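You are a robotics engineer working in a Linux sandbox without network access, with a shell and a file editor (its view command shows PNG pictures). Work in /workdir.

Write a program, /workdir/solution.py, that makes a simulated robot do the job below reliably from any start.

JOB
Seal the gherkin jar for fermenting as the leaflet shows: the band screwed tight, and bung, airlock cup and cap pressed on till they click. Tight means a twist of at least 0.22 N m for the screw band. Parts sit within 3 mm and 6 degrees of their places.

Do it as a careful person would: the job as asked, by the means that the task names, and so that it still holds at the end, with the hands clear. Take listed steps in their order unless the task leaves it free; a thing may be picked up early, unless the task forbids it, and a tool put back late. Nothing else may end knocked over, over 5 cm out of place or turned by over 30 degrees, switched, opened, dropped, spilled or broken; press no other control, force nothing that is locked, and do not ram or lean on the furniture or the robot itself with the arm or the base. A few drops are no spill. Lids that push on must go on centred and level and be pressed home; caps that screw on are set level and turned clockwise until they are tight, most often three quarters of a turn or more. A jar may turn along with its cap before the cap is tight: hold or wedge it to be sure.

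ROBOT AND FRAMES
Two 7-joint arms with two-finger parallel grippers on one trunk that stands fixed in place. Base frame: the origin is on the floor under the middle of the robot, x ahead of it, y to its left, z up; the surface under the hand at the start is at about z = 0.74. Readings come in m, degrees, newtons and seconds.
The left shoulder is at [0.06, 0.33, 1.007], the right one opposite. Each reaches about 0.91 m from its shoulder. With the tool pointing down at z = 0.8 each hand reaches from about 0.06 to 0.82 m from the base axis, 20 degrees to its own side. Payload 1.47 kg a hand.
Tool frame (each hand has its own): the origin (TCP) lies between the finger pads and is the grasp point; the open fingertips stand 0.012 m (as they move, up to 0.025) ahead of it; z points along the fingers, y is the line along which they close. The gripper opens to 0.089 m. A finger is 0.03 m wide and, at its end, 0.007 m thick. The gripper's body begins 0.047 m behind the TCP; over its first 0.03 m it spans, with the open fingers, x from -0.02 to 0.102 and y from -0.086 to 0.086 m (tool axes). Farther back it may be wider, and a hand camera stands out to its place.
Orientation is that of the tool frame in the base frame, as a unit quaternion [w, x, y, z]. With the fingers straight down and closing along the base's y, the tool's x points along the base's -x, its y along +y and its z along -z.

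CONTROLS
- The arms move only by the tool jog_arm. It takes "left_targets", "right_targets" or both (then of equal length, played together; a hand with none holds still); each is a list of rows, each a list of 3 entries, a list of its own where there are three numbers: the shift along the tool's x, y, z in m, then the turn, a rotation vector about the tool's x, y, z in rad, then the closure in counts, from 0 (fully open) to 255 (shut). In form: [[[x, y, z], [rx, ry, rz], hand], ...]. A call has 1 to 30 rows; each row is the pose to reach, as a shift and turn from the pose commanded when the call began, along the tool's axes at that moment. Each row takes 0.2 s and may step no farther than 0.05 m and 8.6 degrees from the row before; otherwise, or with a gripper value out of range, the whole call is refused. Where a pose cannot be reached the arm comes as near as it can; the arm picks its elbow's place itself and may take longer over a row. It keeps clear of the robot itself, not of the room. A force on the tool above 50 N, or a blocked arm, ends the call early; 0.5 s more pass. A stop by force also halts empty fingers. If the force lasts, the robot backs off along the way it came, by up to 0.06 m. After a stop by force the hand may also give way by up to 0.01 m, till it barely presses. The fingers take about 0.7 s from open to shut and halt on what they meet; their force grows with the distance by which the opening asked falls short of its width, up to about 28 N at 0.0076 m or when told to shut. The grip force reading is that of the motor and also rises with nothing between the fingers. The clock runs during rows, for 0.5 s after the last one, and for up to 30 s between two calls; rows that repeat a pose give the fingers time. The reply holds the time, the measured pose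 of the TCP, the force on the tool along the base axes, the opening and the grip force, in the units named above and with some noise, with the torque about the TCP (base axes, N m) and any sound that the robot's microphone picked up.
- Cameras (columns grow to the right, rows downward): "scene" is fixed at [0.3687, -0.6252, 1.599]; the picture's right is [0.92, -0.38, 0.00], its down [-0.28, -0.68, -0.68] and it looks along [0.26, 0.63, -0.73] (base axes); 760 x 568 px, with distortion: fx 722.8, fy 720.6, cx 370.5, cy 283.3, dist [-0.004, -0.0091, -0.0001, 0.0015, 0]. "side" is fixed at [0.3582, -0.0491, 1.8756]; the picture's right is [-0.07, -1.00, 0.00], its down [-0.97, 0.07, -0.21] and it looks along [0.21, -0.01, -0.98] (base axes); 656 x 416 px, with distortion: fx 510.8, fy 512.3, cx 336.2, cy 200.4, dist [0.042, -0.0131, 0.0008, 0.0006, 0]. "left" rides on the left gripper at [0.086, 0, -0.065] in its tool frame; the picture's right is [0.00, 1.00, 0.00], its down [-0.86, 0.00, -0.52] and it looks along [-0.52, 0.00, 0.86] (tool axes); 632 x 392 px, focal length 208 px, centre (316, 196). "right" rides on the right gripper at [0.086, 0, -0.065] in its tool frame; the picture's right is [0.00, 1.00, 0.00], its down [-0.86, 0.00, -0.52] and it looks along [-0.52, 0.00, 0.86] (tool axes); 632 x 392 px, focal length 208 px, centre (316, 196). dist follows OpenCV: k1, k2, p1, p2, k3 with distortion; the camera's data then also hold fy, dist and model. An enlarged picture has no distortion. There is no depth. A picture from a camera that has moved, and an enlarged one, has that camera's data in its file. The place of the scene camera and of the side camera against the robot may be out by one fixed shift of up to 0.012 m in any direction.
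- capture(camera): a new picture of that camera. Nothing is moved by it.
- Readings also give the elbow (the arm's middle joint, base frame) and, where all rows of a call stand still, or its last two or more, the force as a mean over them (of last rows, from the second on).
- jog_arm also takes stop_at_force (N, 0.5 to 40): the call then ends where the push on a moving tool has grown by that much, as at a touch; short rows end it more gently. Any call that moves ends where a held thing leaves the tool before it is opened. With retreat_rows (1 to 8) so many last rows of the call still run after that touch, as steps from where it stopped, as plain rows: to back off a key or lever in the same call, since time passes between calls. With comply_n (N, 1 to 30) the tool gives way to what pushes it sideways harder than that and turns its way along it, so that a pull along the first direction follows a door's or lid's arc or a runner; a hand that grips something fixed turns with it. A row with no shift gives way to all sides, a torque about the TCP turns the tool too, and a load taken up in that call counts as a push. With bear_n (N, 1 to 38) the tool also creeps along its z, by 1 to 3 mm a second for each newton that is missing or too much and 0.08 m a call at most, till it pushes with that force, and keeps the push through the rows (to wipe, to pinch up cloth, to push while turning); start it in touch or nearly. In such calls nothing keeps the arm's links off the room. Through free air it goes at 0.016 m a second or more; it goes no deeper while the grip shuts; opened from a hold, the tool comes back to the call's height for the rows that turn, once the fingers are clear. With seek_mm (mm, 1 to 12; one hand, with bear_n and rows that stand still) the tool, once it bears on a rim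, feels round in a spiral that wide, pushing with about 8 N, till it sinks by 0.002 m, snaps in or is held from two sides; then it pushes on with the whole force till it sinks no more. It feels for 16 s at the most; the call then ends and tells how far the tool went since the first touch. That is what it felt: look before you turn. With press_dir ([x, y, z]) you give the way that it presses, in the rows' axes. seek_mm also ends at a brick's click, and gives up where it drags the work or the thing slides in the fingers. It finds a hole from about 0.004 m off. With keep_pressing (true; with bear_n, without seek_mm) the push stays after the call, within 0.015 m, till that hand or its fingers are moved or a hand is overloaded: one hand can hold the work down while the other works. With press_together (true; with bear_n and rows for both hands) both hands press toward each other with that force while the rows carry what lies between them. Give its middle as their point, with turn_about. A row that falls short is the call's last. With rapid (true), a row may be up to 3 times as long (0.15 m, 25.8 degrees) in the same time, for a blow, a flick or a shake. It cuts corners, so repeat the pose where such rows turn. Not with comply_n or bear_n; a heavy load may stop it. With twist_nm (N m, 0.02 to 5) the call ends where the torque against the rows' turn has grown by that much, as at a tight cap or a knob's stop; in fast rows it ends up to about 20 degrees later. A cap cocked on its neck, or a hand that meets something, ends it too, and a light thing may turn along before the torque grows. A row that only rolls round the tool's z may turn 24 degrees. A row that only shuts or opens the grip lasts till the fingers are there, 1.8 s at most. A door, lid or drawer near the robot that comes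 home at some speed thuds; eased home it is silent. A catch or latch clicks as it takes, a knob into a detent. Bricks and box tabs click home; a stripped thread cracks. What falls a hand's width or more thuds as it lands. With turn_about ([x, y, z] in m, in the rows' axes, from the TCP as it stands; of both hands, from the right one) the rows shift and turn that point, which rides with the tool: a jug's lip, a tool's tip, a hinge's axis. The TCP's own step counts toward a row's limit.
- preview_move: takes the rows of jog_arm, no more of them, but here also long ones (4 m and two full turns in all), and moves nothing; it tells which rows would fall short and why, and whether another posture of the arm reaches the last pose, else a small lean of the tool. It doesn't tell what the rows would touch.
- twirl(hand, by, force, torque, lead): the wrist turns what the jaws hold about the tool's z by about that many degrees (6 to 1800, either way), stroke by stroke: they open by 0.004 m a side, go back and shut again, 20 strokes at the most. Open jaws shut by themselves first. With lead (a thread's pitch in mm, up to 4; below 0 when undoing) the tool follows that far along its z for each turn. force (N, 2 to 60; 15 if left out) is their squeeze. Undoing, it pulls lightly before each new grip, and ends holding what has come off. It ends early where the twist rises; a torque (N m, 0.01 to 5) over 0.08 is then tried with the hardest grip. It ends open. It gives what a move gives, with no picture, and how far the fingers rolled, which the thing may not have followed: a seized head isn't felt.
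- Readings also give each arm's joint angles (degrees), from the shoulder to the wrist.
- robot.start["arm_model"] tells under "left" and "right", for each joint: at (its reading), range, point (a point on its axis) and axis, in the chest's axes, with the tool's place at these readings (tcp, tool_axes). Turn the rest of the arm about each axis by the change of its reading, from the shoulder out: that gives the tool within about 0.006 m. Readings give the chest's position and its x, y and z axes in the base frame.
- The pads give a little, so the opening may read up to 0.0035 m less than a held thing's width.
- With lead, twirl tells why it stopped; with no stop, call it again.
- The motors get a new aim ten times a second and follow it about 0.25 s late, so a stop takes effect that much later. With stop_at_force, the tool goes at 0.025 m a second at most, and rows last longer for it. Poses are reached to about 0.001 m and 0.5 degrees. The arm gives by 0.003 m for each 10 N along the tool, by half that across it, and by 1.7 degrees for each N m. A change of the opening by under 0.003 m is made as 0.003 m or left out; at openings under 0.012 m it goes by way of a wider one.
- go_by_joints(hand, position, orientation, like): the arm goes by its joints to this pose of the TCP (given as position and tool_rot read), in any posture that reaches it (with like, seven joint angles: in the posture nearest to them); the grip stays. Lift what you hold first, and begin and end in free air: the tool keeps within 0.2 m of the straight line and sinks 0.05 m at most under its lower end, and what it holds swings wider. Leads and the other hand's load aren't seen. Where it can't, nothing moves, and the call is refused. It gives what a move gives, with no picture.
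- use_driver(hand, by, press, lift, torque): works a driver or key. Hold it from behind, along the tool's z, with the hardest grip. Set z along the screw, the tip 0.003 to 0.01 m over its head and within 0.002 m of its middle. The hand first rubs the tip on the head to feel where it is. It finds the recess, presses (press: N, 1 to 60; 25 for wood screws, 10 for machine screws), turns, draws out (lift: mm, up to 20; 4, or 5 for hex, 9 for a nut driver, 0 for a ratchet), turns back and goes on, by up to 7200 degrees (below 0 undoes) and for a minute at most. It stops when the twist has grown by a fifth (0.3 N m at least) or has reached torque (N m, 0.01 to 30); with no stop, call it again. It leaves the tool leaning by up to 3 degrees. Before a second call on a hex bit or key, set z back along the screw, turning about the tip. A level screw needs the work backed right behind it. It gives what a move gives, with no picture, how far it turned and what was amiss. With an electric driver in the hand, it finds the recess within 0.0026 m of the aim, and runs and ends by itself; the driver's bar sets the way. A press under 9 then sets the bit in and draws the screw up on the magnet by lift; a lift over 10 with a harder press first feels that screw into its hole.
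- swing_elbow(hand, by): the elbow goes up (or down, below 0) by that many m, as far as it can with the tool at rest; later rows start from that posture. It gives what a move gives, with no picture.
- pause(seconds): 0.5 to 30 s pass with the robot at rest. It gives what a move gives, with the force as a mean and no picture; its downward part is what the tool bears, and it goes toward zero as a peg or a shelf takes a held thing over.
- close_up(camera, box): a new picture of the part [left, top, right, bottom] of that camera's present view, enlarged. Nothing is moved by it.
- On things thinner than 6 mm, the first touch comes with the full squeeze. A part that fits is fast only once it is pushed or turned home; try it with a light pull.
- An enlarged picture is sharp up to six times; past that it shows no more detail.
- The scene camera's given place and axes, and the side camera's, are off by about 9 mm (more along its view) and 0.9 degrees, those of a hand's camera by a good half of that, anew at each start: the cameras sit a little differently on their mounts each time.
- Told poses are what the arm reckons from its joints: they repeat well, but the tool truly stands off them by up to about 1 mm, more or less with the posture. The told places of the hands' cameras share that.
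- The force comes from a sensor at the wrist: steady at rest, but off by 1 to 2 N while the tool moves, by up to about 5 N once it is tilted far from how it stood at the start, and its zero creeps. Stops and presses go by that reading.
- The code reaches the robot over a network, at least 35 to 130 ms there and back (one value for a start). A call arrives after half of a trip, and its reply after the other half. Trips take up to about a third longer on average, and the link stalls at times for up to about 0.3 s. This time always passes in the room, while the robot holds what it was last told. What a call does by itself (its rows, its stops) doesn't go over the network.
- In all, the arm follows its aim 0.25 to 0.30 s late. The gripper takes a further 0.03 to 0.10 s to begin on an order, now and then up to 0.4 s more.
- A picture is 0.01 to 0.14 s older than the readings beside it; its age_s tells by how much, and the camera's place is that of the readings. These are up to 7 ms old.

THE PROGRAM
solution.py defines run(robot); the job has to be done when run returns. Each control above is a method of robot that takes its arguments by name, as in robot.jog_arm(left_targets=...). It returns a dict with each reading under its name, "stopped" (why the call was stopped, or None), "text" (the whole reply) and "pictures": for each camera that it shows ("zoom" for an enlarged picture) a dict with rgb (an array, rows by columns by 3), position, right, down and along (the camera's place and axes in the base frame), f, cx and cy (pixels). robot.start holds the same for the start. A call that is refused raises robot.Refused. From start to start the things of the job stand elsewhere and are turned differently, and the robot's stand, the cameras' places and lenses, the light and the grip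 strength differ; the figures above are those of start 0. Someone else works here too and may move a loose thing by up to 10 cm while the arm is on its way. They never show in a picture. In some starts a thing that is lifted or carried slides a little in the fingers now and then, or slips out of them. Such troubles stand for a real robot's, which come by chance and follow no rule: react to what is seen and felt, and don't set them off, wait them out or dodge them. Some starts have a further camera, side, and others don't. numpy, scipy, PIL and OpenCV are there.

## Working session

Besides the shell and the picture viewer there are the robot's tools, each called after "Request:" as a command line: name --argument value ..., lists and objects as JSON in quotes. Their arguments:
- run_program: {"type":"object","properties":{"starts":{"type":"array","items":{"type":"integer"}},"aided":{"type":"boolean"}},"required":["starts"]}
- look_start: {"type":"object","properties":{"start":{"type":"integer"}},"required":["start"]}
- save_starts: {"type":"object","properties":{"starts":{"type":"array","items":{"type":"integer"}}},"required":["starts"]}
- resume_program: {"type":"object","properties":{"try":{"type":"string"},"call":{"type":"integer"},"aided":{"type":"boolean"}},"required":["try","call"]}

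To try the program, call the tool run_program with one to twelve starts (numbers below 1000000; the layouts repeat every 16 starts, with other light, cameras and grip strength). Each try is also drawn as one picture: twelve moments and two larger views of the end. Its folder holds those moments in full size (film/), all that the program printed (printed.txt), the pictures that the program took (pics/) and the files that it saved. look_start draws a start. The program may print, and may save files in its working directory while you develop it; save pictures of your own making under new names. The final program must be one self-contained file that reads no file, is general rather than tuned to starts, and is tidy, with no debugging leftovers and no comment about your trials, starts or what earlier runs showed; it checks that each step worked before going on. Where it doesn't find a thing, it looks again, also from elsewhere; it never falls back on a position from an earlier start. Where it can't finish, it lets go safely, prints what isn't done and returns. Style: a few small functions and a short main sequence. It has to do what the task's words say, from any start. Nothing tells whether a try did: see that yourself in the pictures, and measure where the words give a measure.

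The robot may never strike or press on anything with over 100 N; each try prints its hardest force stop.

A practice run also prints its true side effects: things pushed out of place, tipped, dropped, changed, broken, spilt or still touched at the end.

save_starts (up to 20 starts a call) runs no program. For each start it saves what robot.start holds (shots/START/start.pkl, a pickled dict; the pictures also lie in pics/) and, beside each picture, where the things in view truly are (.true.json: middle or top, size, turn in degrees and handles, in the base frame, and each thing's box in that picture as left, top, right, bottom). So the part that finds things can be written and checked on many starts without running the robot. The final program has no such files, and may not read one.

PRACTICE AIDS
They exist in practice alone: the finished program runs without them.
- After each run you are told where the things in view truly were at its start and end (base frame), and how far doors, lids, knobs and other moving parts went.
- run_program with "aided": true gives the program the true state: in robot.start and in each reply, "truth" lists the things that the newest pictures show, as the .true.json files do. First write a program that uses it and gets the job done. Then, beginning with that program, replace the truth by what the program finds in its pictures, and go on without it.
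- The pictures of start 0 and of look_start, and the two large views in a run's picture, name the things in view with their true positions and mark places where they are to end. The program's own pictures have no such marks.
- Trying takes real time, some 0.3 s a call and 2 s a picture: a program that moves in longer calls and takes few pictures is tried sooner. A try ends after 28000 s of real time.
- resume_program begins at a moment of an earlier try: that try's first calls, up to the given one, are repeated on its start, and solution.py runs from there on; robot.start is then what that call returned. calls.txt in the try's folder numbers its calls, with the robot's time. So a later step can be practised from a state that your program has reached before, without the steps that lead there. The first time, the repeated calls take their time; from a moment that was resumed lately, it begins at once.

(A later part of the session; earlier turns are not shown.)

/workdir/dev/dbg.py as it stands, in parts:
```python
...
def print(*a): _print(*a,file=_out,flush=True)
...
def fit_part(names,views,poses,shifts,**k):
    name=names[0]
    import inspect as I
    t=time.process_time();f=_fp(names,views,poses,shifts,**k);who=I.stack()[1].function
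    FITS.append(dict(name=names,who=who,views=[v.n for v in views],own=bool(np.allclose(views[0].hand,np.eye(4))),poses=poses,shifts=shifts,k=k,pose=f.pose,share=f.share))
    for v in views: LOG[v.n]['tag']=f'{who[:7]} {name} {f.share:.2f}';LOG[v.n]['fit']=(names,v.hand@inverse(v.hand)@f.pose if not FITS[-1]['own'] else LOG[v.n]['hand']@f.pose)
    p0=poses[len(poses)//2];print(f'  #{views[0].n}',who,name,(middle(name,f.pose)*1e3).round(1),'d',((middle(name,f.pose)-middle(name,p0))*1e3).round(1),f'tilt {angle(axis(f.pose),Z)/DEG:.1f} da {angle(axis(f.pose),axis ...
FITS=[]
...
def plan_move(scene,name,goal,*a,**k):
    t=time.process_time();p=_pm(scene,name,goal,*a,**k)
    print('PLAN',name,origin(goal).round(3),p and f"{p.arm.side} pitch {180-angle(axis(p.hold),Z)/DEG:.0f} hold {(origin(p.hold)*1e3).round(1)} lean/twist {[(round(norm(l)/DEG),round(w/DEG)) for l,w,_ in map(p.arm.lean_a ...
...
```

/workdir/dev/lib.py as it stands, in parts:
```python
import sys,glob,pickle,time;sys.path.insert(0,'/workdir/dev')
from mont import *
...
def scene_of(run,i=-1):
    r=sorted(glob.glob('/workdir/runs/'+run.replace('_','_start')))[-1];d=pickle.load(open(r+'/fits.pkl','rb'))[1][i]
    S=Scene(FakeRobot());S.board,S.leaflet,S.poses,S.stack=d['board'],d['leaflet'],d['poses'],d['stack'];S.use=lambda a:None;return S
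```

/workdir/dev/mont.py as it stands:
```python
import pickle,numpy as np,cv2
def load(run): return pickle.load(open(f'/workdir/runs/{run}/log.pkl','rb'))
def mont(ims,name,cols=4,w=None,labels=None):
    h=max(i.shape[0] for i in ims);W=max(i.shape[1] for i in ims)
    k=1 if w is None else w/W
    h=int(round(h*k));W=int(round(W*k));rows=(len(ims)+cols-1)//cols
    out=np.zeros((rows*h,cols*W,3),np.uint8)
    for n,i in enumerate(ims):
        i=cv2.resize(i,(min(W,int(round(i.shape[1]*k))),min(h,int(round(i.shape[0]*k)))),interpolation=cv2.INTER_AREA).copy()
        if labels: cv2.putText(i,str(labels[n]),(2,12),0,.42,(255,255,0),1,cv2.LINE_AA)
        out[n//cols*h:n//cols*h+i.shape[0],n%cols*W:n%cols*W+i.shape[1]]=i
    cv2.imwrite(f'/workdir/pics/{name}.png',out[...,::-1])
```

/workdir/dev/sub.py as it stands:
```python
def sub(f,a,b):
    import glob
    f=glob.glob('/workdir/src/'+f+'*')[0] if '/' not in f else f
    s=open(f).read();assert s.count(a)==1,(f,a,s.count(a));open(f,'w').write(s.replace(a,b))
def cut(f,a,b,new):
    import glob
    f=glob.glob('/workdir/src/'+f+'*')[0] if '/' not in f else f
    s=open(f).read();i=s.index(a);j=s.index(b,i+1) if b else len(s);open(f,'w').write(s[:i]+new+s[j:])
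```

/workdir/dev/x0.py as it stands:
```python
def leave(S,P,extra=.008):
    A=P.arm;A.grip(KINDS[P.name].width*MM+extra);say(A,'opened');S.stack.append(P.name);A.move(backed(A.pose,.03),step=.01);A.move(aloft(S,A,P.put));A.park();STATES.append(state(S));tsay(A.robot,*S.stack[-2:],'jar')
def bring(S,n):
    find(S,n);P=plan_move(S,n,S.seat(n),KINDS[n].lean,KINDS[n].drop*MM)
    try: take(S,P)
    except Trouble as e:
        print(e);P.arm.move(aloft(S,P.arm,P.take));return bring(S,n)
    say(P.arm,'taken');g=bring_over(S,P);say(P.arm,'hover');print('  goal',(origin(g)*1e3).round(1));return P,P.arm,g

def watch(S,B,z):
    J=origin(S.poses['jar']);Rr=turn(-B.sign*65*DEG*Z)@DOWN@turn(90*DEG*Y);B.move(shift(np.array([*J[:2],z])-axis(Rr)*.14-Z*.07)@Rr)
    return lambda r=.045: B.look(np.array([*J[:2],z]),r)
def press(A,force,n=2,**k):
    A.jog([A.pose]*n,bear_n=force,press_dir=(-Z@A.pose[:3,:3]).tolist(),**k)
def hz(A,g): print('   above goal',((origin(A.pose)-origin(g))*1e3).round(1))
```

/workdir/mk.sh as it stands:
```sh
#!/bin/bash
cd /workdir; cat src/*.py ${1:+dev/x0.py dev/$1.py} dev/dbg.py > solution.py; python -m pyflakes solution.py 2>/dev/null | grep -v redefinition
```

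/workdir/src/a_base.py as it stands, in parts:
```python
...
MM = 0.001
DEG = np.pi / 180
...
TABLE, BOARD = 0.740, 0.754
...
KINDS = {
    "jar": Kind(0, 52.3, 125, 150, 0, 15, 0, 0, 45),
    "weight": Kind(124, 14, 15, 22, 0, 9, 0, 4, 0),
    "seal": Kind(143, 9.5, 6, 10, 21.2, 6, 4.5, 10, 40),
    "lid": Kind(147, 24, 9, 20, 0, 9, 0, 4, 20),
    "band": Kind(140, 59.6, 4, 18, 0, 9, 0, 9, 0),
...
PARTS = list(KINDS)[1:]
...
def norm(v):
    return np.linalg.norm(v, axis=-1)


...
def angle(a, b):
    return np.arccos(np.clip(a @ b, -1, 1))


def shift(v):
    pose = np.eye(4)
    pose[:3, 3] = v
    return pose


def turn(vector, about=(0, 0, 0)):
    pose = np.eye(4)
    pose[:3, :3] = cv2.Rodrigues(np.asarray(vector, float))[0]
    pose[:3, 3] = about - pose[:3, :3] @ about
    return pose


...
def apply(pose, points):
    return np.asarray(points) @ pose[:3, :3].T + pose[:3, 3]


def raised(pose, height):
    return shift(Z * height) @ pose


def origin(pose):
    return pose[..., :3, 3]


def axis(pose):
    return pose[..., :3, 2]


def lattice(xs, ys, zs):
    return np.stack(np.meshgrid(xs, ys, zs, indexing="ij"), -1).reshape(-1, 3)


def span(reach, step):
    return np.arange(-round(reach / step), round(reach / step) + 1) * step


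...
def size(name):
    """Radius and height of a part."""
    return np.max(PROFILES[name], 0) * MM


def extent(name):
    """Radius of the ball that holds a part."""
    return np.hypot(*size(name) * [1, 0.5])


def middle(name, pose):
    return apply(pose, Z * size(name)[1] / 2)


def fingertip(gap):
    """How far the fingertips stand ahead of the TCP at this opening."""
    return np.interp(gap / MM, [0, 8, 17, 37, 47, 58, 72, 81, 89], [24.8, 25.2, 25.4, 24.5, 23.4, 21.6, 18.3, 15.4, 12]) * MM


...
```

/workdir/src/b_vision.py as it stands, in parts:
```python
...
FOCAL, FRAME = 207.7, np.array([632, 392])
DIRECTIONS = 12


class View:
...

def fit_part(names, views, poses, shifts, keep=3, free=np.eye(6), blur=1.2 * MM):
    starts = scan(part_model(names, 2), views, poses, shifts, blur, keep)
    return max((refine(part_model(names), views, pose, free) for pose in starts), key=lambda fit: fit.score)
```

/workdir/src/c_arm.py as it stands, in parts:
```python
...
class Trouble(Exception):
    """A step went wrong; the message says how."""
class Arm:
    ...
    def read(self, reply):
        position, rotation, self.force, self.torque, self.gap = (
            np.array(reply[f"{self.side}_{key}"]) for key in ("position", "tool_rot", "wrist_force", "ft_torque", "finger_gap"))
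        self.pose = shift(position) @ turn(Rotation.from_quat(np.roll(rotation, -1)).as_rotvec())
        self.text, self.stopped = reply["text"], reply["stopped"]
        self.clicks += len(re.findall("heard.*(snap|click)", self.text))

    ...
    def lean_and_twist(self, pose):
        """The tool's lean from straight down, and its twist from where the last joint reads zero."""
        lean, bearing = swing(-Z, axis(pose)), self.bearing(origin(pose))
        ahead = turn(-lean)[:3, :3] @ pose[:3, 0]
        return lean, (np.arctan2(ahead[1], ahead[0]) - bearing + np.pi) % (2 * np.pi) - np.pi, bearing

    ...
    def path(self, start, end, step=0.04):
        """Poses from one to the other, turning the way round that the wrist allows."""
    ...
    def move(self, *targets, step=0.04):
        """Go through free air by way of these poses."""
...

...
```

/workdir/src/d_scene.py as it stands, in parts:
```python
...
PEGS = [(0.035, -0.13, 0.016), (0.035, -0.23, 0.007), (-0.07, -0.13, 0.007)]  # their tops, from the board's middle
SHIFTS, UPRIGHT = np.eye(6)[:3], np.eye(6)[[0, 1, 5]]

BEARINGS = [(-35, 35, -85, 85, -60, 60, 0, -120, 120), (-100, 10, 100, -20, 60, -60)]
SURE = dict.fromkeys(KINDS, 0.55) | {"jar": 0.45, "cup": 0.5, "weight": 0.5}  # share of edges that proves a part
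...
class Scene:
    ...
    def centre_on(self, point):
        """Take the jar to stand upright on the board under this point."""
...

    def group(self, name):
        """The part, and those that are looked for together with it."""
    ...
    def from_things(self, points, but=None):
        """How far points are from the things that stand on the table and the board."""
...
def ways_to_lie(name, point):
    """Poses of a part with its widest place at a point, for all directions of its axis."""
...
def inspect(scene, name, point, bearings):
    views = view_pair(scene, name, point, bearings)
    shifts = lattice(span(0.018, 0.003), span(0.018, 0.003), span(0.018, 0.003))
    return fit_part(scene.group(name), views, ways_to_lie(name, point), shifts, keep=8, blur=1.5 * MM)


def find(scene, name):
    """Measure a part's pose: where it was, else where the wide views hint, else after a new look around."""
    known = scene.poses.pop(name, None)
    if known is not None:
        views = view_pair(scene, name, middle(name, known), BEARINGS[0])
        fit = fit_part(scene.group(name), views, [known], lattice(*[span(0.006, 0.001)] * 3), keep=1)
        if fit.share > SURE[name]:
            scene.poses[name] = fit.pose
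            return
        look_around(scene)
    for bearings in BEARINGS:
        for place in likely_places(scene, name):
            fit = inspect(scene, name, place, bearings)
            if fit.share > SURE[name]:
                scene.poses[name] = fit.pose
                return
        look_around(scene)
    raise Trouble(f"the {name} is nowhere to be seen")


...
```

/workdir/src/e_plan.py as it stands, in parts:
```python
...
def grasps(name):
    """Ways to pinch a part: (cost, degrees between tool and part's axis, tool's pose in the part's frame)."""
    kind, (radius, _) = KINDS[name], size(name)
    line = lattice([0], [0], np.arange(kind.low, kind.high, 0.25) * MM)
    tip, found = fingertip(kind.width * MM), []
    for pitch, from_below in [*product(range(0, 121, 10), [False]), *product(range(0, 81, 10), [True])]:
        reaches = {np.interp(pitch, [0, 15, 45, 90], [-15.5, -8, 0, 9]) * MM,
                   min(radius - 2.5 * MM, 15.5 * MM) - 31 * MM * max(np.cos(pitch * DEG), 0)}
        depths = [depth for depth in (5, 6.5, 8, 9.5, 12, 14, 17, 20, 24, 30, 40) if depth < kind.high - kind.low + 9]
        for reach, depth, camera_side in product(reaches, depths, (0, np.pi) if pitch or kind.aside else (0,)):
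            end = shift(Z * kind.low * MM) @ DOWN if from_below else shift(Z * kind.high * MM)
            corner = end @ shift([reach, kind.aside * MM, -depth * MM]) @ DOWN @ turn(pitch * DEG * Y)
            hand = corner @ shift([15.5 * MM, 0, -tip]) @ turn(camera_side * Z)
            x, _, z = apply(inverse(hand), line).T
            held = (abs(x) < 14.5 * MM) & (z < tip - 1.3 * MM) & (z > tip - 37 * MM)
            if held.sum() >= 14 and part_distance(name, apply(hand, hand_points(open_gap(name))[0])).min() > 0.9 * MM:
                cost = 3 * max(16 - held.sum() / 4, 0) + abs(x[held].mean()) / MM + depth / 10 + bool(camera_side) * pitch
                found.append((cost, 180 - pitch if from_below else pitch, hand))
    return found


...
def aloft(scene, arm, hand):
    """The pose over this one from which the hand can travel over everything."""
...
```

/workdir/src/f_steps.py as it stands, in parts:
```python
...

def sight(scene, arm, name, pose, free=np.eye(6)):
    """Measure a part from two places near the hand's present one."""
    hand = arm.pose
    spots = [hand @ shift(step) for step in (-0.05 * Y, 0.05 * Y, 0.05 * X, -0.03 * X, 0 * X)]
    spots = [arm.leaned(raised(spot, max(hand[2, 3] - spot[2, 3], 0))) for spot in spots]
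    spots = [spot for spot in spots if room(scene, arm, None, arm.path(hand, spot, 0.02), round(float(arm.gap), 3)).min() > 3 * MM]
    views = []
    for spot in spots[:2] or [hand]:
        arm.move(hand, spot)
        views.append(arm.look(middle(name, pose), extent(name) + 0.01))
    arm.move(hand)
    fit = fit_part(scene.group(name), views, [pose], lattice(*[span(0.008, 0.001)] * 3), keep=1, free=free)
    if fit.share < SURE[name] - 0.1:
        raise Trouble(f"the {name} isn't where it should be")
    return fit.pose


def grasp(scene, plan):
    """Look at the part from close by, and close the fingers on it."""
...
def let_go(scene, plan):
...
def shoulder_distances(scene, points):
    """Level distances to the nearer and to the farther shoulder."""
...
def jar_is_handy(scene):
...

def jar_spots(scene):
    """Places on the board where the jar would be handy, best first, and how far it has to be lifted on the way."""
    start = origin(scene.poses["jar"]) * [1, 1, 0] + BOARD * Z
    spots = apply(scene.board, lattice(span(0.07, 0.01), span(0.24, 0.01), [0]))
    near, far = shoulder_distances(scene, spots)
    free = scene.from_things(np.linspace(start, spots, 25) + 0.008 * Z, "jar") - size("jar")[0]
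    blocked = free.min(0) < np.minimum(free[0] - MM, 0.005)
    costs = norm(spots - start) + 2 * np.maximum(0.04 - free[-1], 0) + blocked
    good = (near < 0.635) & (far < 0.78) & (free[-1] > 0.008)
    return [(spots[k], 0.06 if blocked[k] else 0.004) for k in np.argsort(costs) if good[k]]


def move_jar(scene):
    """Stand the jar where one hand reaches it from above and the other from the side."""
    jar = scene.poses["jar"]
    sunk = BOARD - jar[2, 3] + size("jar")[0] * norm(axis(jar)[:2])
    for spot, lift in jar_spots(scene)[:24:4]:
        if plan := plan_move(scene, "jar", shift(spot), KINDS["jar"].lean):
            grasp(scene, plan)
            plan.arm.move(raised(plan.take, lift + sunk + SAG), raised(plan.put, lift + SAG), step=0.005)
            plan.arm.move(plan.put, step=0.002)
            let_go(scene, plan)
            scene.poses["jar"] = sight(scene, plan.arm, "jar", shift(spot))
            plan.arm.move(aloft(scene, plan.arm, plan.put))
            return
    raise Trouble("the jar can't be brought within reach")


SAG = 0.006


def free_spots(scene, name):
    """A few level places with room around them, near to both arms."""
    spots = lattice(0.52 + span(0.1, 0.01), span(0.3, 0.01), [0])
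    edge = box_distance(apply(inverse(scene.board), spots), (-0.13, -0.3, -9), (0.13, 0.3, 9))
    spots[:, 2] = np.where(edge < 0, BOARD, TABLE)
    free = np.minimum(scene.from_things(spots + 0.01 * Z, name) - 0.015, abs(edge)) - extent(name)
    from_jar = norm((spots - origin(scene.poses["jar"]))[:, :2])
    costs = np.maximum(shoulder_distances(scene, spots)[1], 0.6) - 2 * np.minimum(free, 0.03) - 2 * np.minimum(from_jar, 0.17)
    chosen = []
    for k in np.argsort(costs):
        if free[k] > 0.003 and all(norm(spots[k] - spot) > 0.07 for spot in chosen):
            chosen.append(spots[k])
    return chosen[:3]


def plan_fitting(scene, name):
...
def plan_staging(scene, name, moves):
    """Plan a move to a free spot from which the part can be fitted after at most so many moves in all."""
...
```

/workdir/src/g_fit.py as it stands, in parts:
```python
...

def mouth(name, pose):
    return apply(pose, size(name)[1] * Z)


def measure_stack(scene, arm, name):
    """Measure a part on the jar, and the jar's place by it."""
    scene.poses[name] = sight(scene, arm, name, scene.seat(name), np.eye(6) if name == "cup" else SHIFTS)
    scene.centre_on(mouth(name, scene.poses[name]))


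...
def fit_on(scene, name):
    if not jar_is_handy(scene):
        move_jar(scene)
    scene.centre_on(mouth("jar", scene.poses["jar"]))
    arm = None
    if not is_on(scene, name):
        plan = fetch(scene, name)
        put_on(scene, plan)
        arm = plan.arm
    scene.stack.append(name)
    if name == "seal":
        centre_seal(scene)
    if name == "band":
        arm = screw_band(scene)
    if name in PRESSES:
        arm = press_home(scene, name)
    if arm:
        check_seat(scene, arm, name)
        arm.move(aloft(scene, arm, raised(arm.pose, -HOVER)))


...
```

```bash
cd /workdir && python - <<'E'
import sys;sys.path.insert(0,'/workdir/dev')
from sub import *
sub('b_','''key=lambda fit: fit.score)
''','''key=lambda fit: fit.score)


def fit_near(names, views, pose, level=False):
    """Fit parts whose pose is known to a few mm; with `level`, their axis is known too."""
    step = 1.5 * MM / extent(names[0])
    tilts = span(0 if level else 2 * step, step)
    poses = [turn(pose[:3, :3] @ tilt, middle(names[0], pose)) @ pose for tilt in lattice(tilts, tilts, [0])]
    shifts = lattice(span(0.006, MM), span(0.006, MM), span(0.009, MM))
    return fit_part(names, views, poses, shifts, free=SHIFTS if level else np.eye(6), blur=0.7 * MM)
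''')
sub('b_','blur=1.2 * MM):','blur=MM):')
sub('b_','DIRECTIONS = 12\n','DIRECTIONS = 12\nSHIFTS, UPRIGHT = np.eye(6)[:3], np.eye(6)[[0, 1, 5]]\n')
sub('d_','SHIFTS, UPRIGHT = np.eye(6)[:3], np.eye(6)[[0, 1, 5]]\n\n','')
cut('d_','SURE = ','\n','SURE, LIKELY = 0.53, 0.42  # share of its edges that proves a part anywhere, and where it is expected')
sub('d_','''    return fit_part(scene.group(name), views, ways_to_lie(name, point), shifts, keep=8, blur=1.5 * MM)''','''    rough = fit_part(scene.group(name), views, ways_to_lie(name, point), shifts, keep=8, blur=1.5 * MM)
    return fit_near(scene.group(name), views, rough.pose)''')
sub('d_','fit_part(scene.group(name), views, [known], lattice(*[span(0.006, 0.001)] * 3), keep=1)','fit_near(scene.group(name), views, known)')
s=open('src/d_scene.py').read().replace('SURE[name]','SURE');open('src/d_scene.py','w').write(s)
s=open('src/f_steps.py').read().replace('SURE[name] - 0.1','LIKELY');open('src/f_steps.py','w').write(s)
sub('f_','pose, free=np.eye(6)):','pose, level=False):')
sub('f_','fit_part(scene.group(name), views, [pose], lattice(*[span(0.008, 0.001)] * 3), keep=1, free=free)','fit_near(scene.group(name), views, pose, level)')
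sub('g_','np.eye(6) if name == "cup" else SHIFTS','level=name != "cup"')
sub('dev/dbg.py',"who=I.stack()[1].function","who=I.stack()[1].function;who=I.stack()[2].function if who=='fit_near' else {'inspect':'rough'}.get(who,who)")
sub('dev/dbg.py',"    p0=poses[len(poses)//2];","    if who=='rough': return f\n    p0=poses[len(poses)//2];")
sub('e_','''        reaches = {np.interp(pitch, [0, 15, 45, 90], [-15.5, -8, 0, 9]) * MM,
''','''        reaches = {*(np.interp(pitch, [0, 15, 45, 90], [-15.5, -8, most - 9, most]) * MM for most in (4.5, 9)),
''')
cut('f_','def jar_spots','def free_spots','''def jar_spots(scene):
    """Places on the board that are handy for the jar, best first, and how far it has to be lifted on the way."""
    start = origin(scene.poses["jar"]) * [1, 1, 0] + BOARD * Z
    spots = apply(scene.board, lattice(span(0.07, 0.01), span(0.24, 0.01), [0]))
    near, far = shoulder_distances(scene, spots)
    free = scene.from_things(np.linspace(start, spots, 25) + 0.008 * Z, "jar") - size("jar")[0]
    blocked = free.min(0) < np.minimum(free[0] - MM, 0.005)
    loose = np.reshape([middle(name, pose) for name, pose in scene.poses.items() if name not in scene.stack], (-1, 3))
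    wanted = np.interp(shoulder_distances(scene, loose)[0], [0.55, 0.75], [0.1, 0.17])
    crowding = np.maximum(wanted - norm(spots[:, None] - loose), 0).sum(1)
    costs = 0.3 * norm(spots - start) + 0.6 * np.maximum(far - 0.65, 0) + 2 * crowding + 0.15 * blocked
    good = (near < 0.64) & (far < 0.78) & (free[-1] > 0.008)
    return [(spots[k], 0.055 if blocked[k] else 0.004) for k in np.argsort(costs) if good[k]]


def move_jar(scene):
    """Stand the jar within reach of both hands, and out of the way of the loose parts."""
    jar, sag = scene.poses["jar"], 0.006
    sunk = BOARD - jar[2, 3] + size("jar")[0] * norm(axis(jar)[:2])
    for spot, lift in jar_spots(scene)[:24:4]:
        if jar_is_handy(scene) and norm(spot - origin(jar)) < 0.015:
            break
        if plan := plan_move(scene, "jar", shift(spot), KINDS["jar"].lean):
            grasp(scene, plan)
            plan.arm.move(raised(plan.take, lift + sunk + sag), raised(plan.put, lift + sag), step=0.005)
            plan.arm.move(plan.put, step=0.002)
            let_go(scene, plan)
            scene.poses["jar"] = sight(scene, plan.arm, "jar", shift(spot))
            plan.arm.move(aloft(scene, plan.arm, plan.put))
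            break
    if not jar_is_handy(scene):
        raise Trouble("the jar isn't within reach")
    scene.centre_on(mouth("jar", scene.poses["jar"]))


''')
sub('f_','lattice(0.52 + span(0.1, 0.01)','lattice(0.55 + span(0.1, 0.01)')
cut('g_','def mouth','def measure_stack','')
sub('a_','def fingertip','''def mouth(name, pose):
    return apply(pose, Z * size(name)[1])


def fingertip''')
sub('g_','''    if not jar_is_handy(scene):
        move_jar(scene)
    scene.centre_on(mouth("jar", scene.poses["jar"]))
''','''    if name == PARTS[0] or not jar_is_handy(scene):
        move_jar(scene)
''')
E
cat > dev/b2.py <<'E'
from lib import *
import lib
from multiprocessing import Pool
def d(p): return f"{p.arm.side[0]}{180-angle(axis(p.hold),Z)/DEG:.0f}{'*' if axis(p.hold)[0]<-.1 else ''}:"+'>'.join(f'{norm(p.arm.lean_and_twist(h)[0])/DEG:.0f}' for h in(p.take,p.put))
def job(r):
    S=scene_of(r,0);o=[];t=time.time()
    if len(S.poses)<9: return ''
    j=S.poses['jar']
    for spot,lift in jar_spots(S)[:24:4]:
        if jar_is_handy(S) and norm(spot-origin(j))<.015: S.centre_on(origin(j));o.append('stay');break
        p=plan_move(S,'jar',shift(spot),45)
        if p: S.centre_on(spot);o.append(f'jar {d(p)} {norm(spot-origin(j))*100:.0f}cm to {spot[:2].round(2)} {lift}');break
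    for n in PARTS:
        s=n+' '
        for _ in range(4):
            p=plan_fitting(S,n)
            if p: s+=d(p);break
            p=plan_staging(S,n,1) or plan_staging(S,n,2)
            if not p: s+='FAIL';break
            s+=d(p)+' + ';S.poses[n]=p.put@p.hold
        S.stack.append(n)
        if not s.endswith(('0:0>0','0:1>0')) or '+' in s: o.append(s)
    return f"{r[-2:]} {time.time()-t:.0f}s "+'; '.join(o)
for s in Pool(2).imap(job,sys.argv[1:] or [f'025_{s}' for s in range(32,44)]+['016_13','016_14']): print(s)
E
OMP_NUM_THREADS=1 timeout 570 python dev/b2.py
```

```text
32 12s jar l0:0>0 7cm to [0.59 0.06] 0.004; seal l40:39>40; cup l90:10>90; bell r10:9>10; cap l0:28>0
33 8s jar r0:1>0 9cm to [ 0.57 -0.08] 0.004; seal r40:40>40; cup r70:21>70
34 11s jar l0:0>0 15cm to [0.59 0.04] 0.004; seal l40:24>40; cup r80:15>80; bell r10:10>10; cap l0:38>0
35 7s jar l40:26>40 20cm to [ 0.59 -0.07] 0.004; seal r40:40>40; cup r70:21>70
36 7s jar l0:1>0 9cm to [0.56 0.01] 0.004; seal l40:22>40; cup l90:30>90
37 7s jar r0:0>0 4cm to [ 0.6  -0.07] 0.004; seal r40:40>40; cup l60:30>60; cap r0:2>0
38 9s jar l0:0>0 8cm to [0.59 0.04] 0.004; seal l40:39>40; lid l10:10>10; cup r80:14>80; bell r10:10>10
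39 10s jar l0:1>0 4cm to [0.61 0.07] 0.004; weight l0:2>0; seal l40:40>40; lid l20:20>20; band l0:17>0; bung l10:12>10; cup r60:30>60; bell r10:11>10; cap r10:23>10

41 123s jar r10:10>10 7cm to [ 0.61 -0.01] 0.004; weight l0:32>0; seal r40:40>40; lid l60:32>60 + r0:0>0; band l40:16>40 + r0:0>0; bung FAIL; cup l70:22>70; cap r0:2>0
42 12s weight l0:0>0 + r0:0>0; seal r40:13>40; lid l10:10>10 + r0:0>0; band l0:22>0 + r0:0>0; cup l120:35>30 + r60:30>60; bell r10:10>10; cap r10:11>10
43 16s jar l0:0>0 10cm to [0.59 0.11] 0.004; weight l0:6>0; seal l40:39>40; band l0:27>0; cup r70:22>70; bell r70:19>70 + l0:0>0; cap r10:11>10
13 12s jar l0:0>0 7cm to [0.6  0.12] 0.004; weight l0:2>0; seal l40:40>40; cup l60:29>60; bell r20:20>20; cap l10:11>10
14 8s jar r10:10>10 5cm to [ 0.63 -0.04] 0.004; seal r40:41>40; lid l10:10>10; cup r100:15>100
```

```bash
cd /workdir && ./mk.sh
```

```text
(no output)
```

Request:
run_program --starts '[33,45]' --aided true

```text
start 33: the program ran to its end; ended at 1401 s after 920 calls; force stops 0; side effects: none; picture: runs/026_start33/film.png
truly, at the start (base frame, m): gherkin jar middle [0.653, -0.105, 0.829], turned 75.0 degrees; pickle weight middle [0.458, -0.141, 0.751], turned -42.0 degrees; rubber jar seal middle [0.437, 0.124, 0.745], turned 102.0 degrees; holed jar lid middle [0.67, 0.045, 0.764], turned 89.0 degrees; airlock bell middle [0.72, -0.29, 0.777], turned 21.0 degrees; screw band middle [0.597, 0.245, 0.763], turned -145.0 degrees; rubber bung middle [0.533, 0.024, 0.764], turned -89.0 degrees; airlock cup middle [0.593, 0.076, 0.771], turned 155.0 degrees; airlock cap middle [0.537, -0.339, 0.761], turned -94.0 degrees; pickling board middle [0.605, -0.045, 0.755], turned -88.0 degrees
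truly, at the end (base frame, m): gherkin jar middle [0.576, -0.071, 0.829], turned 85.0 degrees; pickle weight middle [0.579, -0.071, 0.889], turned -84.0 degrees; holed jar lid middle [0.576, -0.07, 0.911], turned 78.0 degrees; airlock bell middle [0.578, -0.07, 0.969], turned 18.0 degrees; screw band middle [0.576, -0.071, 0.903], turned -18.0 degrees; rubber bung middle [0.576, -0.07, 0.921], turned -136.0 degrees; airlock cup middle [0.576, -0.07, 0.956], turned -152.0 degrees; airlock cap middle [0.576, -0.07, 0.993], turned -58.0 degrees

start 45: the program ran to its end; ended at 976 s after 614 calls; force stops 0; side effects: none; picture: runs/026_start45/film.png
truly, at the start (base frame, m): gherkin jar middle [0.625, 0.053, 0.829], turned 93.0 degrees; pickle weight middle [0.441, 0.197, 0.751], turned -146.0 degrees; rubber jar seal middle [0.524, 0.051, 0.759], turned -147.0 degrees; holed jar lid middle [0.619, -0.061, 0.764], turned -149.0 degrees; airlock bell middle [0.686, -0.207, 0.777], turned -30.0 degrees; screw band middle [0.675, 0.305, 0.763], turned -68.0 degrees; rubber bung middle [0.448, -0.129, 0.75], turned 64.0 degrees; airlock cup middle [0.734, 0.016, 0.771], turned 153.0 degrees; airlock cap middle [0.546, -0.199, 0.761], turned -54.0 degrees
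truly, at the end (base frame, m): gherkin jar middle [0.612, 0.125, 0.829], turned 103.0 degrees; pickle weight middle [0.613, 0.124, 0.889], turned -146.0 degrees; rubber jar seal middle [0.612, 0.125, 0.902], turned 179.0 degrees; holed jar lid middle [0.613, 0.126, 0.911], turned -140.0 degrees; airlock bell middle [0.686, -0.207, 0.777], turned -30.0 degrees; screw band middle [0.612, 0.125, 0.903], turned 86.0 degrees; rubber bung middle [0.613, 0.126, 0.921], turned 94.0 degrees; airlock cup middle [0.732, 0.021, 0.771], turned 99.0 degrees; airlock cap middle [0.546, -0.199, 0.761], turned -54.0 degrees
```

```bash
cd /workdir; sed -n '/^== /,$p' runs/026_start33/out.txt | cut -c1-230 | head -120
```

```text
== weight state 0 t 134.4
PLAN jar [ 0.569 -0.076  0.754] right pitch 0 hold [  0.   -0.  152.5] lean/twist [(0, -1), (0, 4)] 0.2s
  #34 sight jar [ 653.9 -104.1  829.2] d [-0.5 -0.5 -0.7] tilt 0.3 da 0.2 sh 0.68 0.3s
158 grip r [ 653.5 -104.2  906.7] F [ 1.4 -0.7  0.2] T [ 0.19  0.01 -0.02] gap 0.0515 27.7 []
  #36 sight jar [570.2 -76.4 828.8] d [ 0.8  0.  -0.2] tilt 0.4 da 0.4 sh 0.74 0.3s
PLAN weight [ 0.57  -0.077  0.878] right pitch 0 hold [ 0.  -0.  42.3] lean/twist [(2, 44), (0, 4)] 0.4s
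  #38 sight weight [ 458.1 -139.8  751.4] d [-2.1 -1.2 -0.5] tilt 0.2 da 1.4 sh 0.98 0.4s
191 grip r [ 458.8 -140.   782.6] F [ 0.4 -0.2  0.5] T [0.02 0.04 0.  ] gap 0.0141 21.6 []
  #40 check_hold weight [-0.4 -0.  31.3] d [-0.4  0.   0.4] tilt 179.8 da 0.2 sh 0.95 0.1s
  #41 sight jar [570.4 -76.3 829.1] d [0.7 0.4 0.1] tilt 0.0 da 0.0 sh 0.71 0.2s
  #43 check_hold weight [-0.4 -0.  31.2] d [ 0.1  0.  -0. ] tilt 179.7 da 0.1 sh 0.95 0.1s
211 touch<put_on left 2.0 r [570.8 -75.9 920.7] F [ 0.3 -0.2  0.3] T [0.05 0.02 0.01] gap 0.0141 21.9 ['stopped in row 30 (right hand): touch']
  #44 sight weight [571.2 -76.1 890.2] d [0.8 0.2 0.7] tilt 0.1 da 0.1 sh 0.96 0.4s
   TRUE [('weight', [0.571, -0.077, 0.889], -82.0, 0), ('jar', [0.57, -0.078, 0.829], 85.0, 0)]
== seal state 1 t 219.0
PLAN seal [ 0.57  -0.076  0.897] right pitch 40 hold [-16.7  21.2  28.8] lean/twist [(39, -3), (40, 1)] 0.8s
  #46 sight seal [436.  126.2 747.2] d [-1.9  3.2  0.4] tilt 3.9 da 2.7 sh 0.79 0.5s
239 grip r [416.9 133.6 776.2] F [-0.3 -0.3  0.4] T [0. 0. 0.] gap 0.0072 23.0 []
  #48 check_hold seal [-15.3  22.3  25.8] d [-1.8  1.1  0.9] tilt 138.1 da 6.1 sh 0.98 0.1s
  #49 sight jar [570.2 -76.6 829.5] d [-0.3 -0.3  0.5] tilt 0.0 da 0.0 sh 0.54 0.2s
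  #51 check_hold seal [-14.8  22.1  25.6] d [ 0.5 -0.2 -0.2] tilt 141.3 da 3.5 sh 0.97 0.1s
256 touch<put_on left 4.2 r [556.8 -61.7 939.5] F [-0.6 -0.5  0.9] T [0.   0.05 0.02] gap 0.0072 22.0 ['stopped in row 8 (right hand): touch']
288 touch<press_home left 10.4 r [570.  -76.8 936.9] F [-0.4 -0.3  0.5] T [ 0.05 -0.05  0.01] gap 0.0355 0.0 ['stopped in row 9 (right hand): touch']
290 press<press_home left -2.0 r [570.5 -75.9 934.9] F [-4.1 -2.9 13.8] T [0.   0.19 0.01] gap 0.0365 1.9 []
  #52 sight seal [571.4 -76.3 906.1] d [1.2 0.5 4.1] tilt 1.2 da 1.2 sh 0.90 0.5s
   TRUE [('seal', [0.571, -0.077, 0.906], 81.0, 0), ('jar', [0.571, -0.078, 0.829], 85.0, 0)]
seal: the seal isn't seated
  #54 find jar [571.  -76.  835.9] d [0.8 0.8 6.9] tilt 0.2 da 0.2 sh 0.56 0.3s
  #56 find seal [572.  -76.2 905.9] d [ 0.6  0.1 -0.2] tilt 0.2 da 1.3 sh 0.86 0.4s
== seal state 2 t 314.5
344 touch<press_home left 8.4 r [570.9 -76.6 934.9] F [ 0.2 -0.2  0.6] T [0.   0.04 0.02] gap 0.0355 0.1 ['stopped in row 10 (right hand): touch']
347 press<press_home left -1.9 r [571.  -75.9 933. ] F [-5.6 -3.6 14. ] T [-0.07  0.2   0.  ] gap 0.0368 2.1 []
  #58 sight seal [571.6 -75.7 903.5] d [1.2 0.6 1.5] tilt 0.8 da 0.8 sh 0.94 0.4s
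   TRUE [('seal', [0.572, -0.077, 0.904], 81.0, 0), ('jar', [0.571, -0.077, 0.829], 85.0, 0)]
== lid state 3 t 355.4
PLAN lid [ 0.57  -0.076  0.901] left pitch 0 hold [ 0.  -0.  35.6] lean/twist [(0, -5), (0, -1)] 0.2s
  #60 sight lid [670.8  44.8 764.3] d [-0.5  0.5  0.4] tilt 0.9 da 0.7 sh 0.87 0.4s
379 grip l [670.4  45.2 789.6] F [0.  0.5 0.7] T [-0.08 -0.03 -0.01] gap 0.024 22.3 []
  #62 check_hold lid [-0.9 -0.  25.9] d [-0.9  0.   0.3] tilt 179.6 da 0.4 sh 0.91 0.1s
  #63 sight seal [572.  -76.9 903.7] d [ 1.6 -0.6  1.7] tilt 0.0 da 0.0 sh 0.91 0.2s
  #65 check_hold lid [-0.8 -0.  25.9] d [0. 0. 0.] tilt 179.7 da 0.1 sh 0.90 0.1s
397 touch<put_on left 7.7 l [572.9 -77.3 942.6] F [-0.5  0.7  0.4] T [-0.08 -0.02  0.  ] gap 0.024 22.2 ['stopped in row 9 (left hand): touch']
403 press<put_on left -5.9 l [571.  -77.5 936.7] F [-0.3  0.6  0.8] T [-0.05  0.    0.  ] gap 0.024 21.7 ['the left tool went since the first touch: [-0.0017, 0.0, -0.0057]', 'stopped in row 2 (left hand): it sank and bears again,
  #66 sight lid [571.2 -77.5 911.5] d [ 0.7 -0.6  0.5] tilt 1.5 da 1.5 sh 0.93 0.5s
   TRUE [('lid', [0.571, -0.077, 0.911], 79.0, 1), ('jar', [0.571, -0.077, 0.829], 85.0, 0)]
== band state 4 t 412.1
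PLAN band [ 0.57  -0.077  0.894] left pitch 0 hold [ 0.  -0.  22.2] lean/twist [(1, -1), (0, -1)] 0.2s
  #68 sight band [598.5 238.6 755.9] d [ 0.2 -6.  -9. ] tilt 6.6 da 6.2 sh 0.21 0.4s
   TRUE [('band', [0.662, 0.193, 0.763], -161.0, 0), ('jar', [0.571, -0.077, 0.829], 85.0, 0)]
band: the band isn't where it should be
  #70 find jar [571.9 -74.9 831. ] d [1.4 2.  2. ] tilt 0.8 da 0.8 sh 0.76 0.8s
  #72 find band [598.3 240.8 767.6] d [-0.  -3.7  2.7] tilt 7.9 da 8.4 sh 0.09 0.4s
  #80 inspect band [662.2 191.9 764.4] d [-0.  0.  0.] tilt 0.3 da 0.0 sh 0.90 0.3s
== band state 5 t 472.4
PLAN band [ 0.571 -0.075  0.896] left pitch 0 hold [ 0.  -0.  22.2] lean/twist [(0, 3), (1, -2)] 0.1s
  #82 sight band [661.5 192.6 763.1] d [-0.7  0.7 -1.3] tilt 0.2 da 0.3 sh 0.96 0.5s
491 grip l [662.  192.9 776.4] F [-0.1  0.5  0.1] T [-0.06 -0.02  0.01] gap 0.0592 22.4 []
  #84 check_hold band [-0.6  0.  13.1] d [-0.6  0.  -0.1] tilt 180.0 da 0.0 sh 0.93 0.1s
  #85 sight lid [571.3 -77.4 911.7] d [ 0.5 -1.9 -1.3] tilt 0.8 da 0.0 sh 0.91 0.2s
  #87 check_hold band [-0.6  0.  13.1] d [ 0.  0. -0.] tilt 179.9 da 0.0 sh 0.93 0.1s
512 touch<put_on left 8.1 l [571.8 -78.  922.2] F [1.  0.6 0.4] T [-0.18  0.09  0.01] gap 0.0592 21.7 ['stopped in row 24 (left hand): touch']
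550 grip l [569.  -75.3 879.8] F [-1.1  2.9  0. ] T [-0.02  0.01 -0.23] gap 0.0883 27.7 []
608 screw_band<fit_on left -0.4 r [571.4 -77.7 913.5] F [1.4 1.3 0.7] T [ 0.    0.07 -0.18] gap 0.0592 22.1 ['stopped in row 11 (right hand): the torque grew by the amount asked']
615 tight r [570.5 -77.5 914. ] F [-0.1 -1.4  2.9] T [0.   0.07 0.59] gap 0.0592 27.8 []
  #88 sight band [571.5 -76.9 903. ] d [0.2 0.8 0. ] tilt 0.6 da 0.6 sh 0.88 0.4s
   TRUE [('band', [0.572, -0.078, 0.903], -17.0, 0), ('jar', [0.572, -0.078, 0.829], 85.0, 0)]
== bung state 6 t 637.0
PLAN bung [ 0.571 -0.078  0.911] right pitch 0 hold [ 0.  -0.  37.1] lean/twist [(1, 43), (0, 4)] 1.3s
  #90 sight bung [532.2  24.9 764.1] d [-1.5  2.4 -0.3] tilt 0.3 da 1.0 sh 0.97 0.3s
655 grip r [532.   24.  792.1] F [ 0.6 -0.1  1.2] T [ 0.03 -0.02  0.  ] gap 0.0192 7.0 []
  #92 check_hold bung [-1.3 -0.  29.8] d [-1.3  0.   2.7] tilt 179.6 da 0.4 sh 0.76 0.1s
  #93 sight lid [571.7 -76.9 910.9] d [ 0.4  0.7 -0.1] tilt 0.0 da 0.0 sh 0.95 0.2s
  #95 check_hold bung [-2.5 -0.  31. ] d [-1.3  0.   1.1] tilt 179.7 da 0.7 sh 0.72 0.1s
672 touch<put_on left 8.9 r [573.7 -75.7 958.9] F [ 0.2 -0.2  0.5] T [ 0.02  0.01 -0.01] gap 0.0224 15.0 ['stopped in row 12 (right hand): touch']
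684 press<put_on left -5.7 r [573.4 -71.  953.2] F [-0.2 -0.5  0.6] T [ 0.06 -0.01  0.  ] gap 0.0224 14.7 ['the right tool went since the first touch: [-0.0004, 0.0046, -0.0057]', 'stopped in row 2 (right hand): it sank and bears 
697 touch<press_home left 10.9 r [571.4 -72.2 962.1] F [ 0.  -0.5  0.6] T [0.06 0.02 0.01] gap 0.0096 0.0 ['stopped in row 9 (right hand): touch']
700 press<press_home left -6.8 r [574.1 -70.6 955.3] F [-8.6 -5.4 37.7] T [-0.18  0.42  0.  ] gap 0.0061 4.4 ['heard: snap']
702 press<press_home left 0.2 r [572.8 -71.3 955.5] F [-0.4 -0.2  0.8] T [ 0.05  0.04 -0.01] gap 0.0088 0.0 ['stopped in row 5 (right hand): the held thing left the tool']
  #96 sight bung [577.  -68.9 921.4] d [5.7 3.5 0.4] tilt 1.6 da 1.6 sh 0.91 0.3s
   TRUE [('bung', [0.576, -0.071, 0.921], -136.0, 0), ('jar', [0.576, -0.071, 0.829], 85.0, 0)]
bung: the bung isn't seated
  #98 find jar [576.8 -68.9 830.5] d [5.5 3.5 1.5] tilt 0.5 da 0.5 sh 0.59 1.2s
  #100 find bung [576.4 -69.4 922.9] d [-0.7 -0.5  1.5] tilt 0.1 da 1.7 sh 0.85 0.4s
== bung state 7 t 725.6
737 touch<press_home left 3.2 r [577.7 -68.  955.9] F [-0.4 -0.5  0.9] T [ 0.03 -0.01  0.  ] gap 0.008 0.0 ['stopped in row 12 (right hand): touch']
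739 press<press_home left 0.1 r [578.8 -67.4 956. ] F [-11.4  -6.7  38.3] T [-0.28  0.58 -0.01] gap 0.008 0.0 []
  #102 sight bung [577.3 -68.7 921.7] d [ 0.9  0.9 -0.8] tilt 0.9 da 0.6 sh 0.91 0.4s
   TRUE [('bung', [0.577, -0.07, 0.921], -136.0, 0), ('jar', [0.577, -0.071, 0.829], 85.0, 0)]
== cup state 8 t 747.5
PLAN cup [ 0.576 -0.069  0.916] right pitch 70 hold [-62.7  -0.   41.3] lean/twist [(22, -56), (70, 3)] 0.3s
  #104 sight cup [594.4  78.9 771.2] d [ 0.5  4.4 -0.2] tilt 89.1 da 0.3 sh 0.79 0.2s
766 grip r [621.5  63.8 788.4] F [ 0.2 -0.8  0.3] T [ 0.12  0.06 -0.02] gap 0.0339 22.6 []
  #105 check_hold cup [-23.8  -0.   27.4] d [0.3 0.  0.1] tilt 109.6 da 0.4 sh 0.66 0.1s
  #106 sight bung [570.1 -75.5 913.6] d [-6.3 -6.  -8.8] tilt 0.5 da 0.0 sh 0.44 0.2s
  #108 check_hold cup [-26.   -0.   28.6] d [-2.2  0.   1.2] tilt 109.2 da 0.4 sh 0.72 0.1s
784 touch<put_on left 16.2 r [ 554.2  -84.7 1004.2] F [-0.2 -0.3  1.3] T [-0.02  0.09  0.03] gap 0.0339 23.3 ['stopped in row 11 (right hand): touch']
801 press<put_on left -1.6 r [ 554.2  -86.5 1002.6] F [0.2 1.6 7.3] T [ 0.16 -0.08  0.01] gap 0.0339 22.3 ['the right tool went since the first touch: [-0.0002, -0.002, -0.0011]']
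   TRUE [('cup', [0.569, -0.081, 0.972], -168.0, 1), ('jar', [0.577, -0.07, 0.829], 85.0, 0)]
cup: the cup doesn't go into its place
811 touch<set_down left 3.3 r [622.7  63.2 788.1] F [ 0.1 -0.5  0.6] T [ 0.03  0.01 -0.01] gap 0.0336 22.5 ['stopped in row 10 (right hand): touch']
  #109 find jar [577.  -69.8 829.6] d [6.9 5.8 0.6] tilt 0.7 da 0.7 sh 0.80 1.4s
  #111 find cup [596.1  75.6 770.9] d [ 3.2 -3.9  1.1] tilt 88.9 da 0.8 sh 0.72 0.3s
== cup state 9 t 836.4
PLAN cup [ 0.577 -0.069  0.916] right pitch 70 hold [-62.7  -0.   41.3] lean/twist [(21, -56), (69, 4)] 0.2s
  #113 sight cup [595.4  76.9 770.3] d [-0.6  1.3 -0.6] tilt 89.4 da 0.7 sh 0.76 0.4s
860 grip r [623.1  61.7 788.1] F [-0.2 -0.4  0.1] T [ 0.03  0.01 -0.02] gap 0.0336 22.3 []
  #115 check_hold cup [-24.3  -0.   27.7] d [-0.2  0.   0.5] tilt 110.5 da 0.5 sh 0.67 0.1s
  #116 sight bung [571.1 -74.8 912.6] d [-6.2 -6.1 -9. ] tilt 0.7 da 0.0 sh 0.15 0.2s
   TRUE [('cup', [0.579, -0.07, 1.013], -166.0, 1), ('jar', [0.577, -0.07, 0.829], 85.0, 0)]
cup: the bung isn't where it should be
882 touch<set_down left 4.8 r [623.9  61.6 788.5] F [-0.1 -0.5  0.7] T [ 0.06  0.02 -0.01] gap 0.0336 22.2 ['stopped in row 10 (right hand): touch']
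  #118 find jar [577.6 -68.1 830.5] d [0.6 1.6 0.9] tilt 0.3 da 0.9 sh 0.79 1.5s
  #120 find cup [593.4  70.5 777.4] d [-2.2 -6.6  6.7] tilt 88.6 da 1.0 sh 0.53 0.4s
  #128 inspect cup [594.   67.9 770.3] d [-0.   0.1  0.2] tilt 89.2 da 0.1 sh 0.75 0.3s
== cup state 10 t 935.0
PLAN cup [ 0.577 -0.068  0.916] left pitch 70 hold [-54.5  -0.   34.4] lean/twist [(19, 3), (70, -3)] 0.2s
  #130 sight cup [593.8  69.  771.2] d [-0.2  1.1  0.9] tilt 89.4 da 0.4 sh 0.77 0.3s
956 grip l [614.9  61.2 785.3] F [0.1 0.4 0. ] T [-0.04  0.01  0.02] gap 0.0336 22.3 []
  #132 check_hold cup [-19.9   0.   22.6] d [-3.9  0.   2.3] tilt 109.2 da 0.8 sh 0.64 0.1s
  #133 sight bung [571.2 -74.7 910.7] d [ -6.   -6.3 -11.8] tilt 0.3 da 0.0 sh 0.63 0.2s
```

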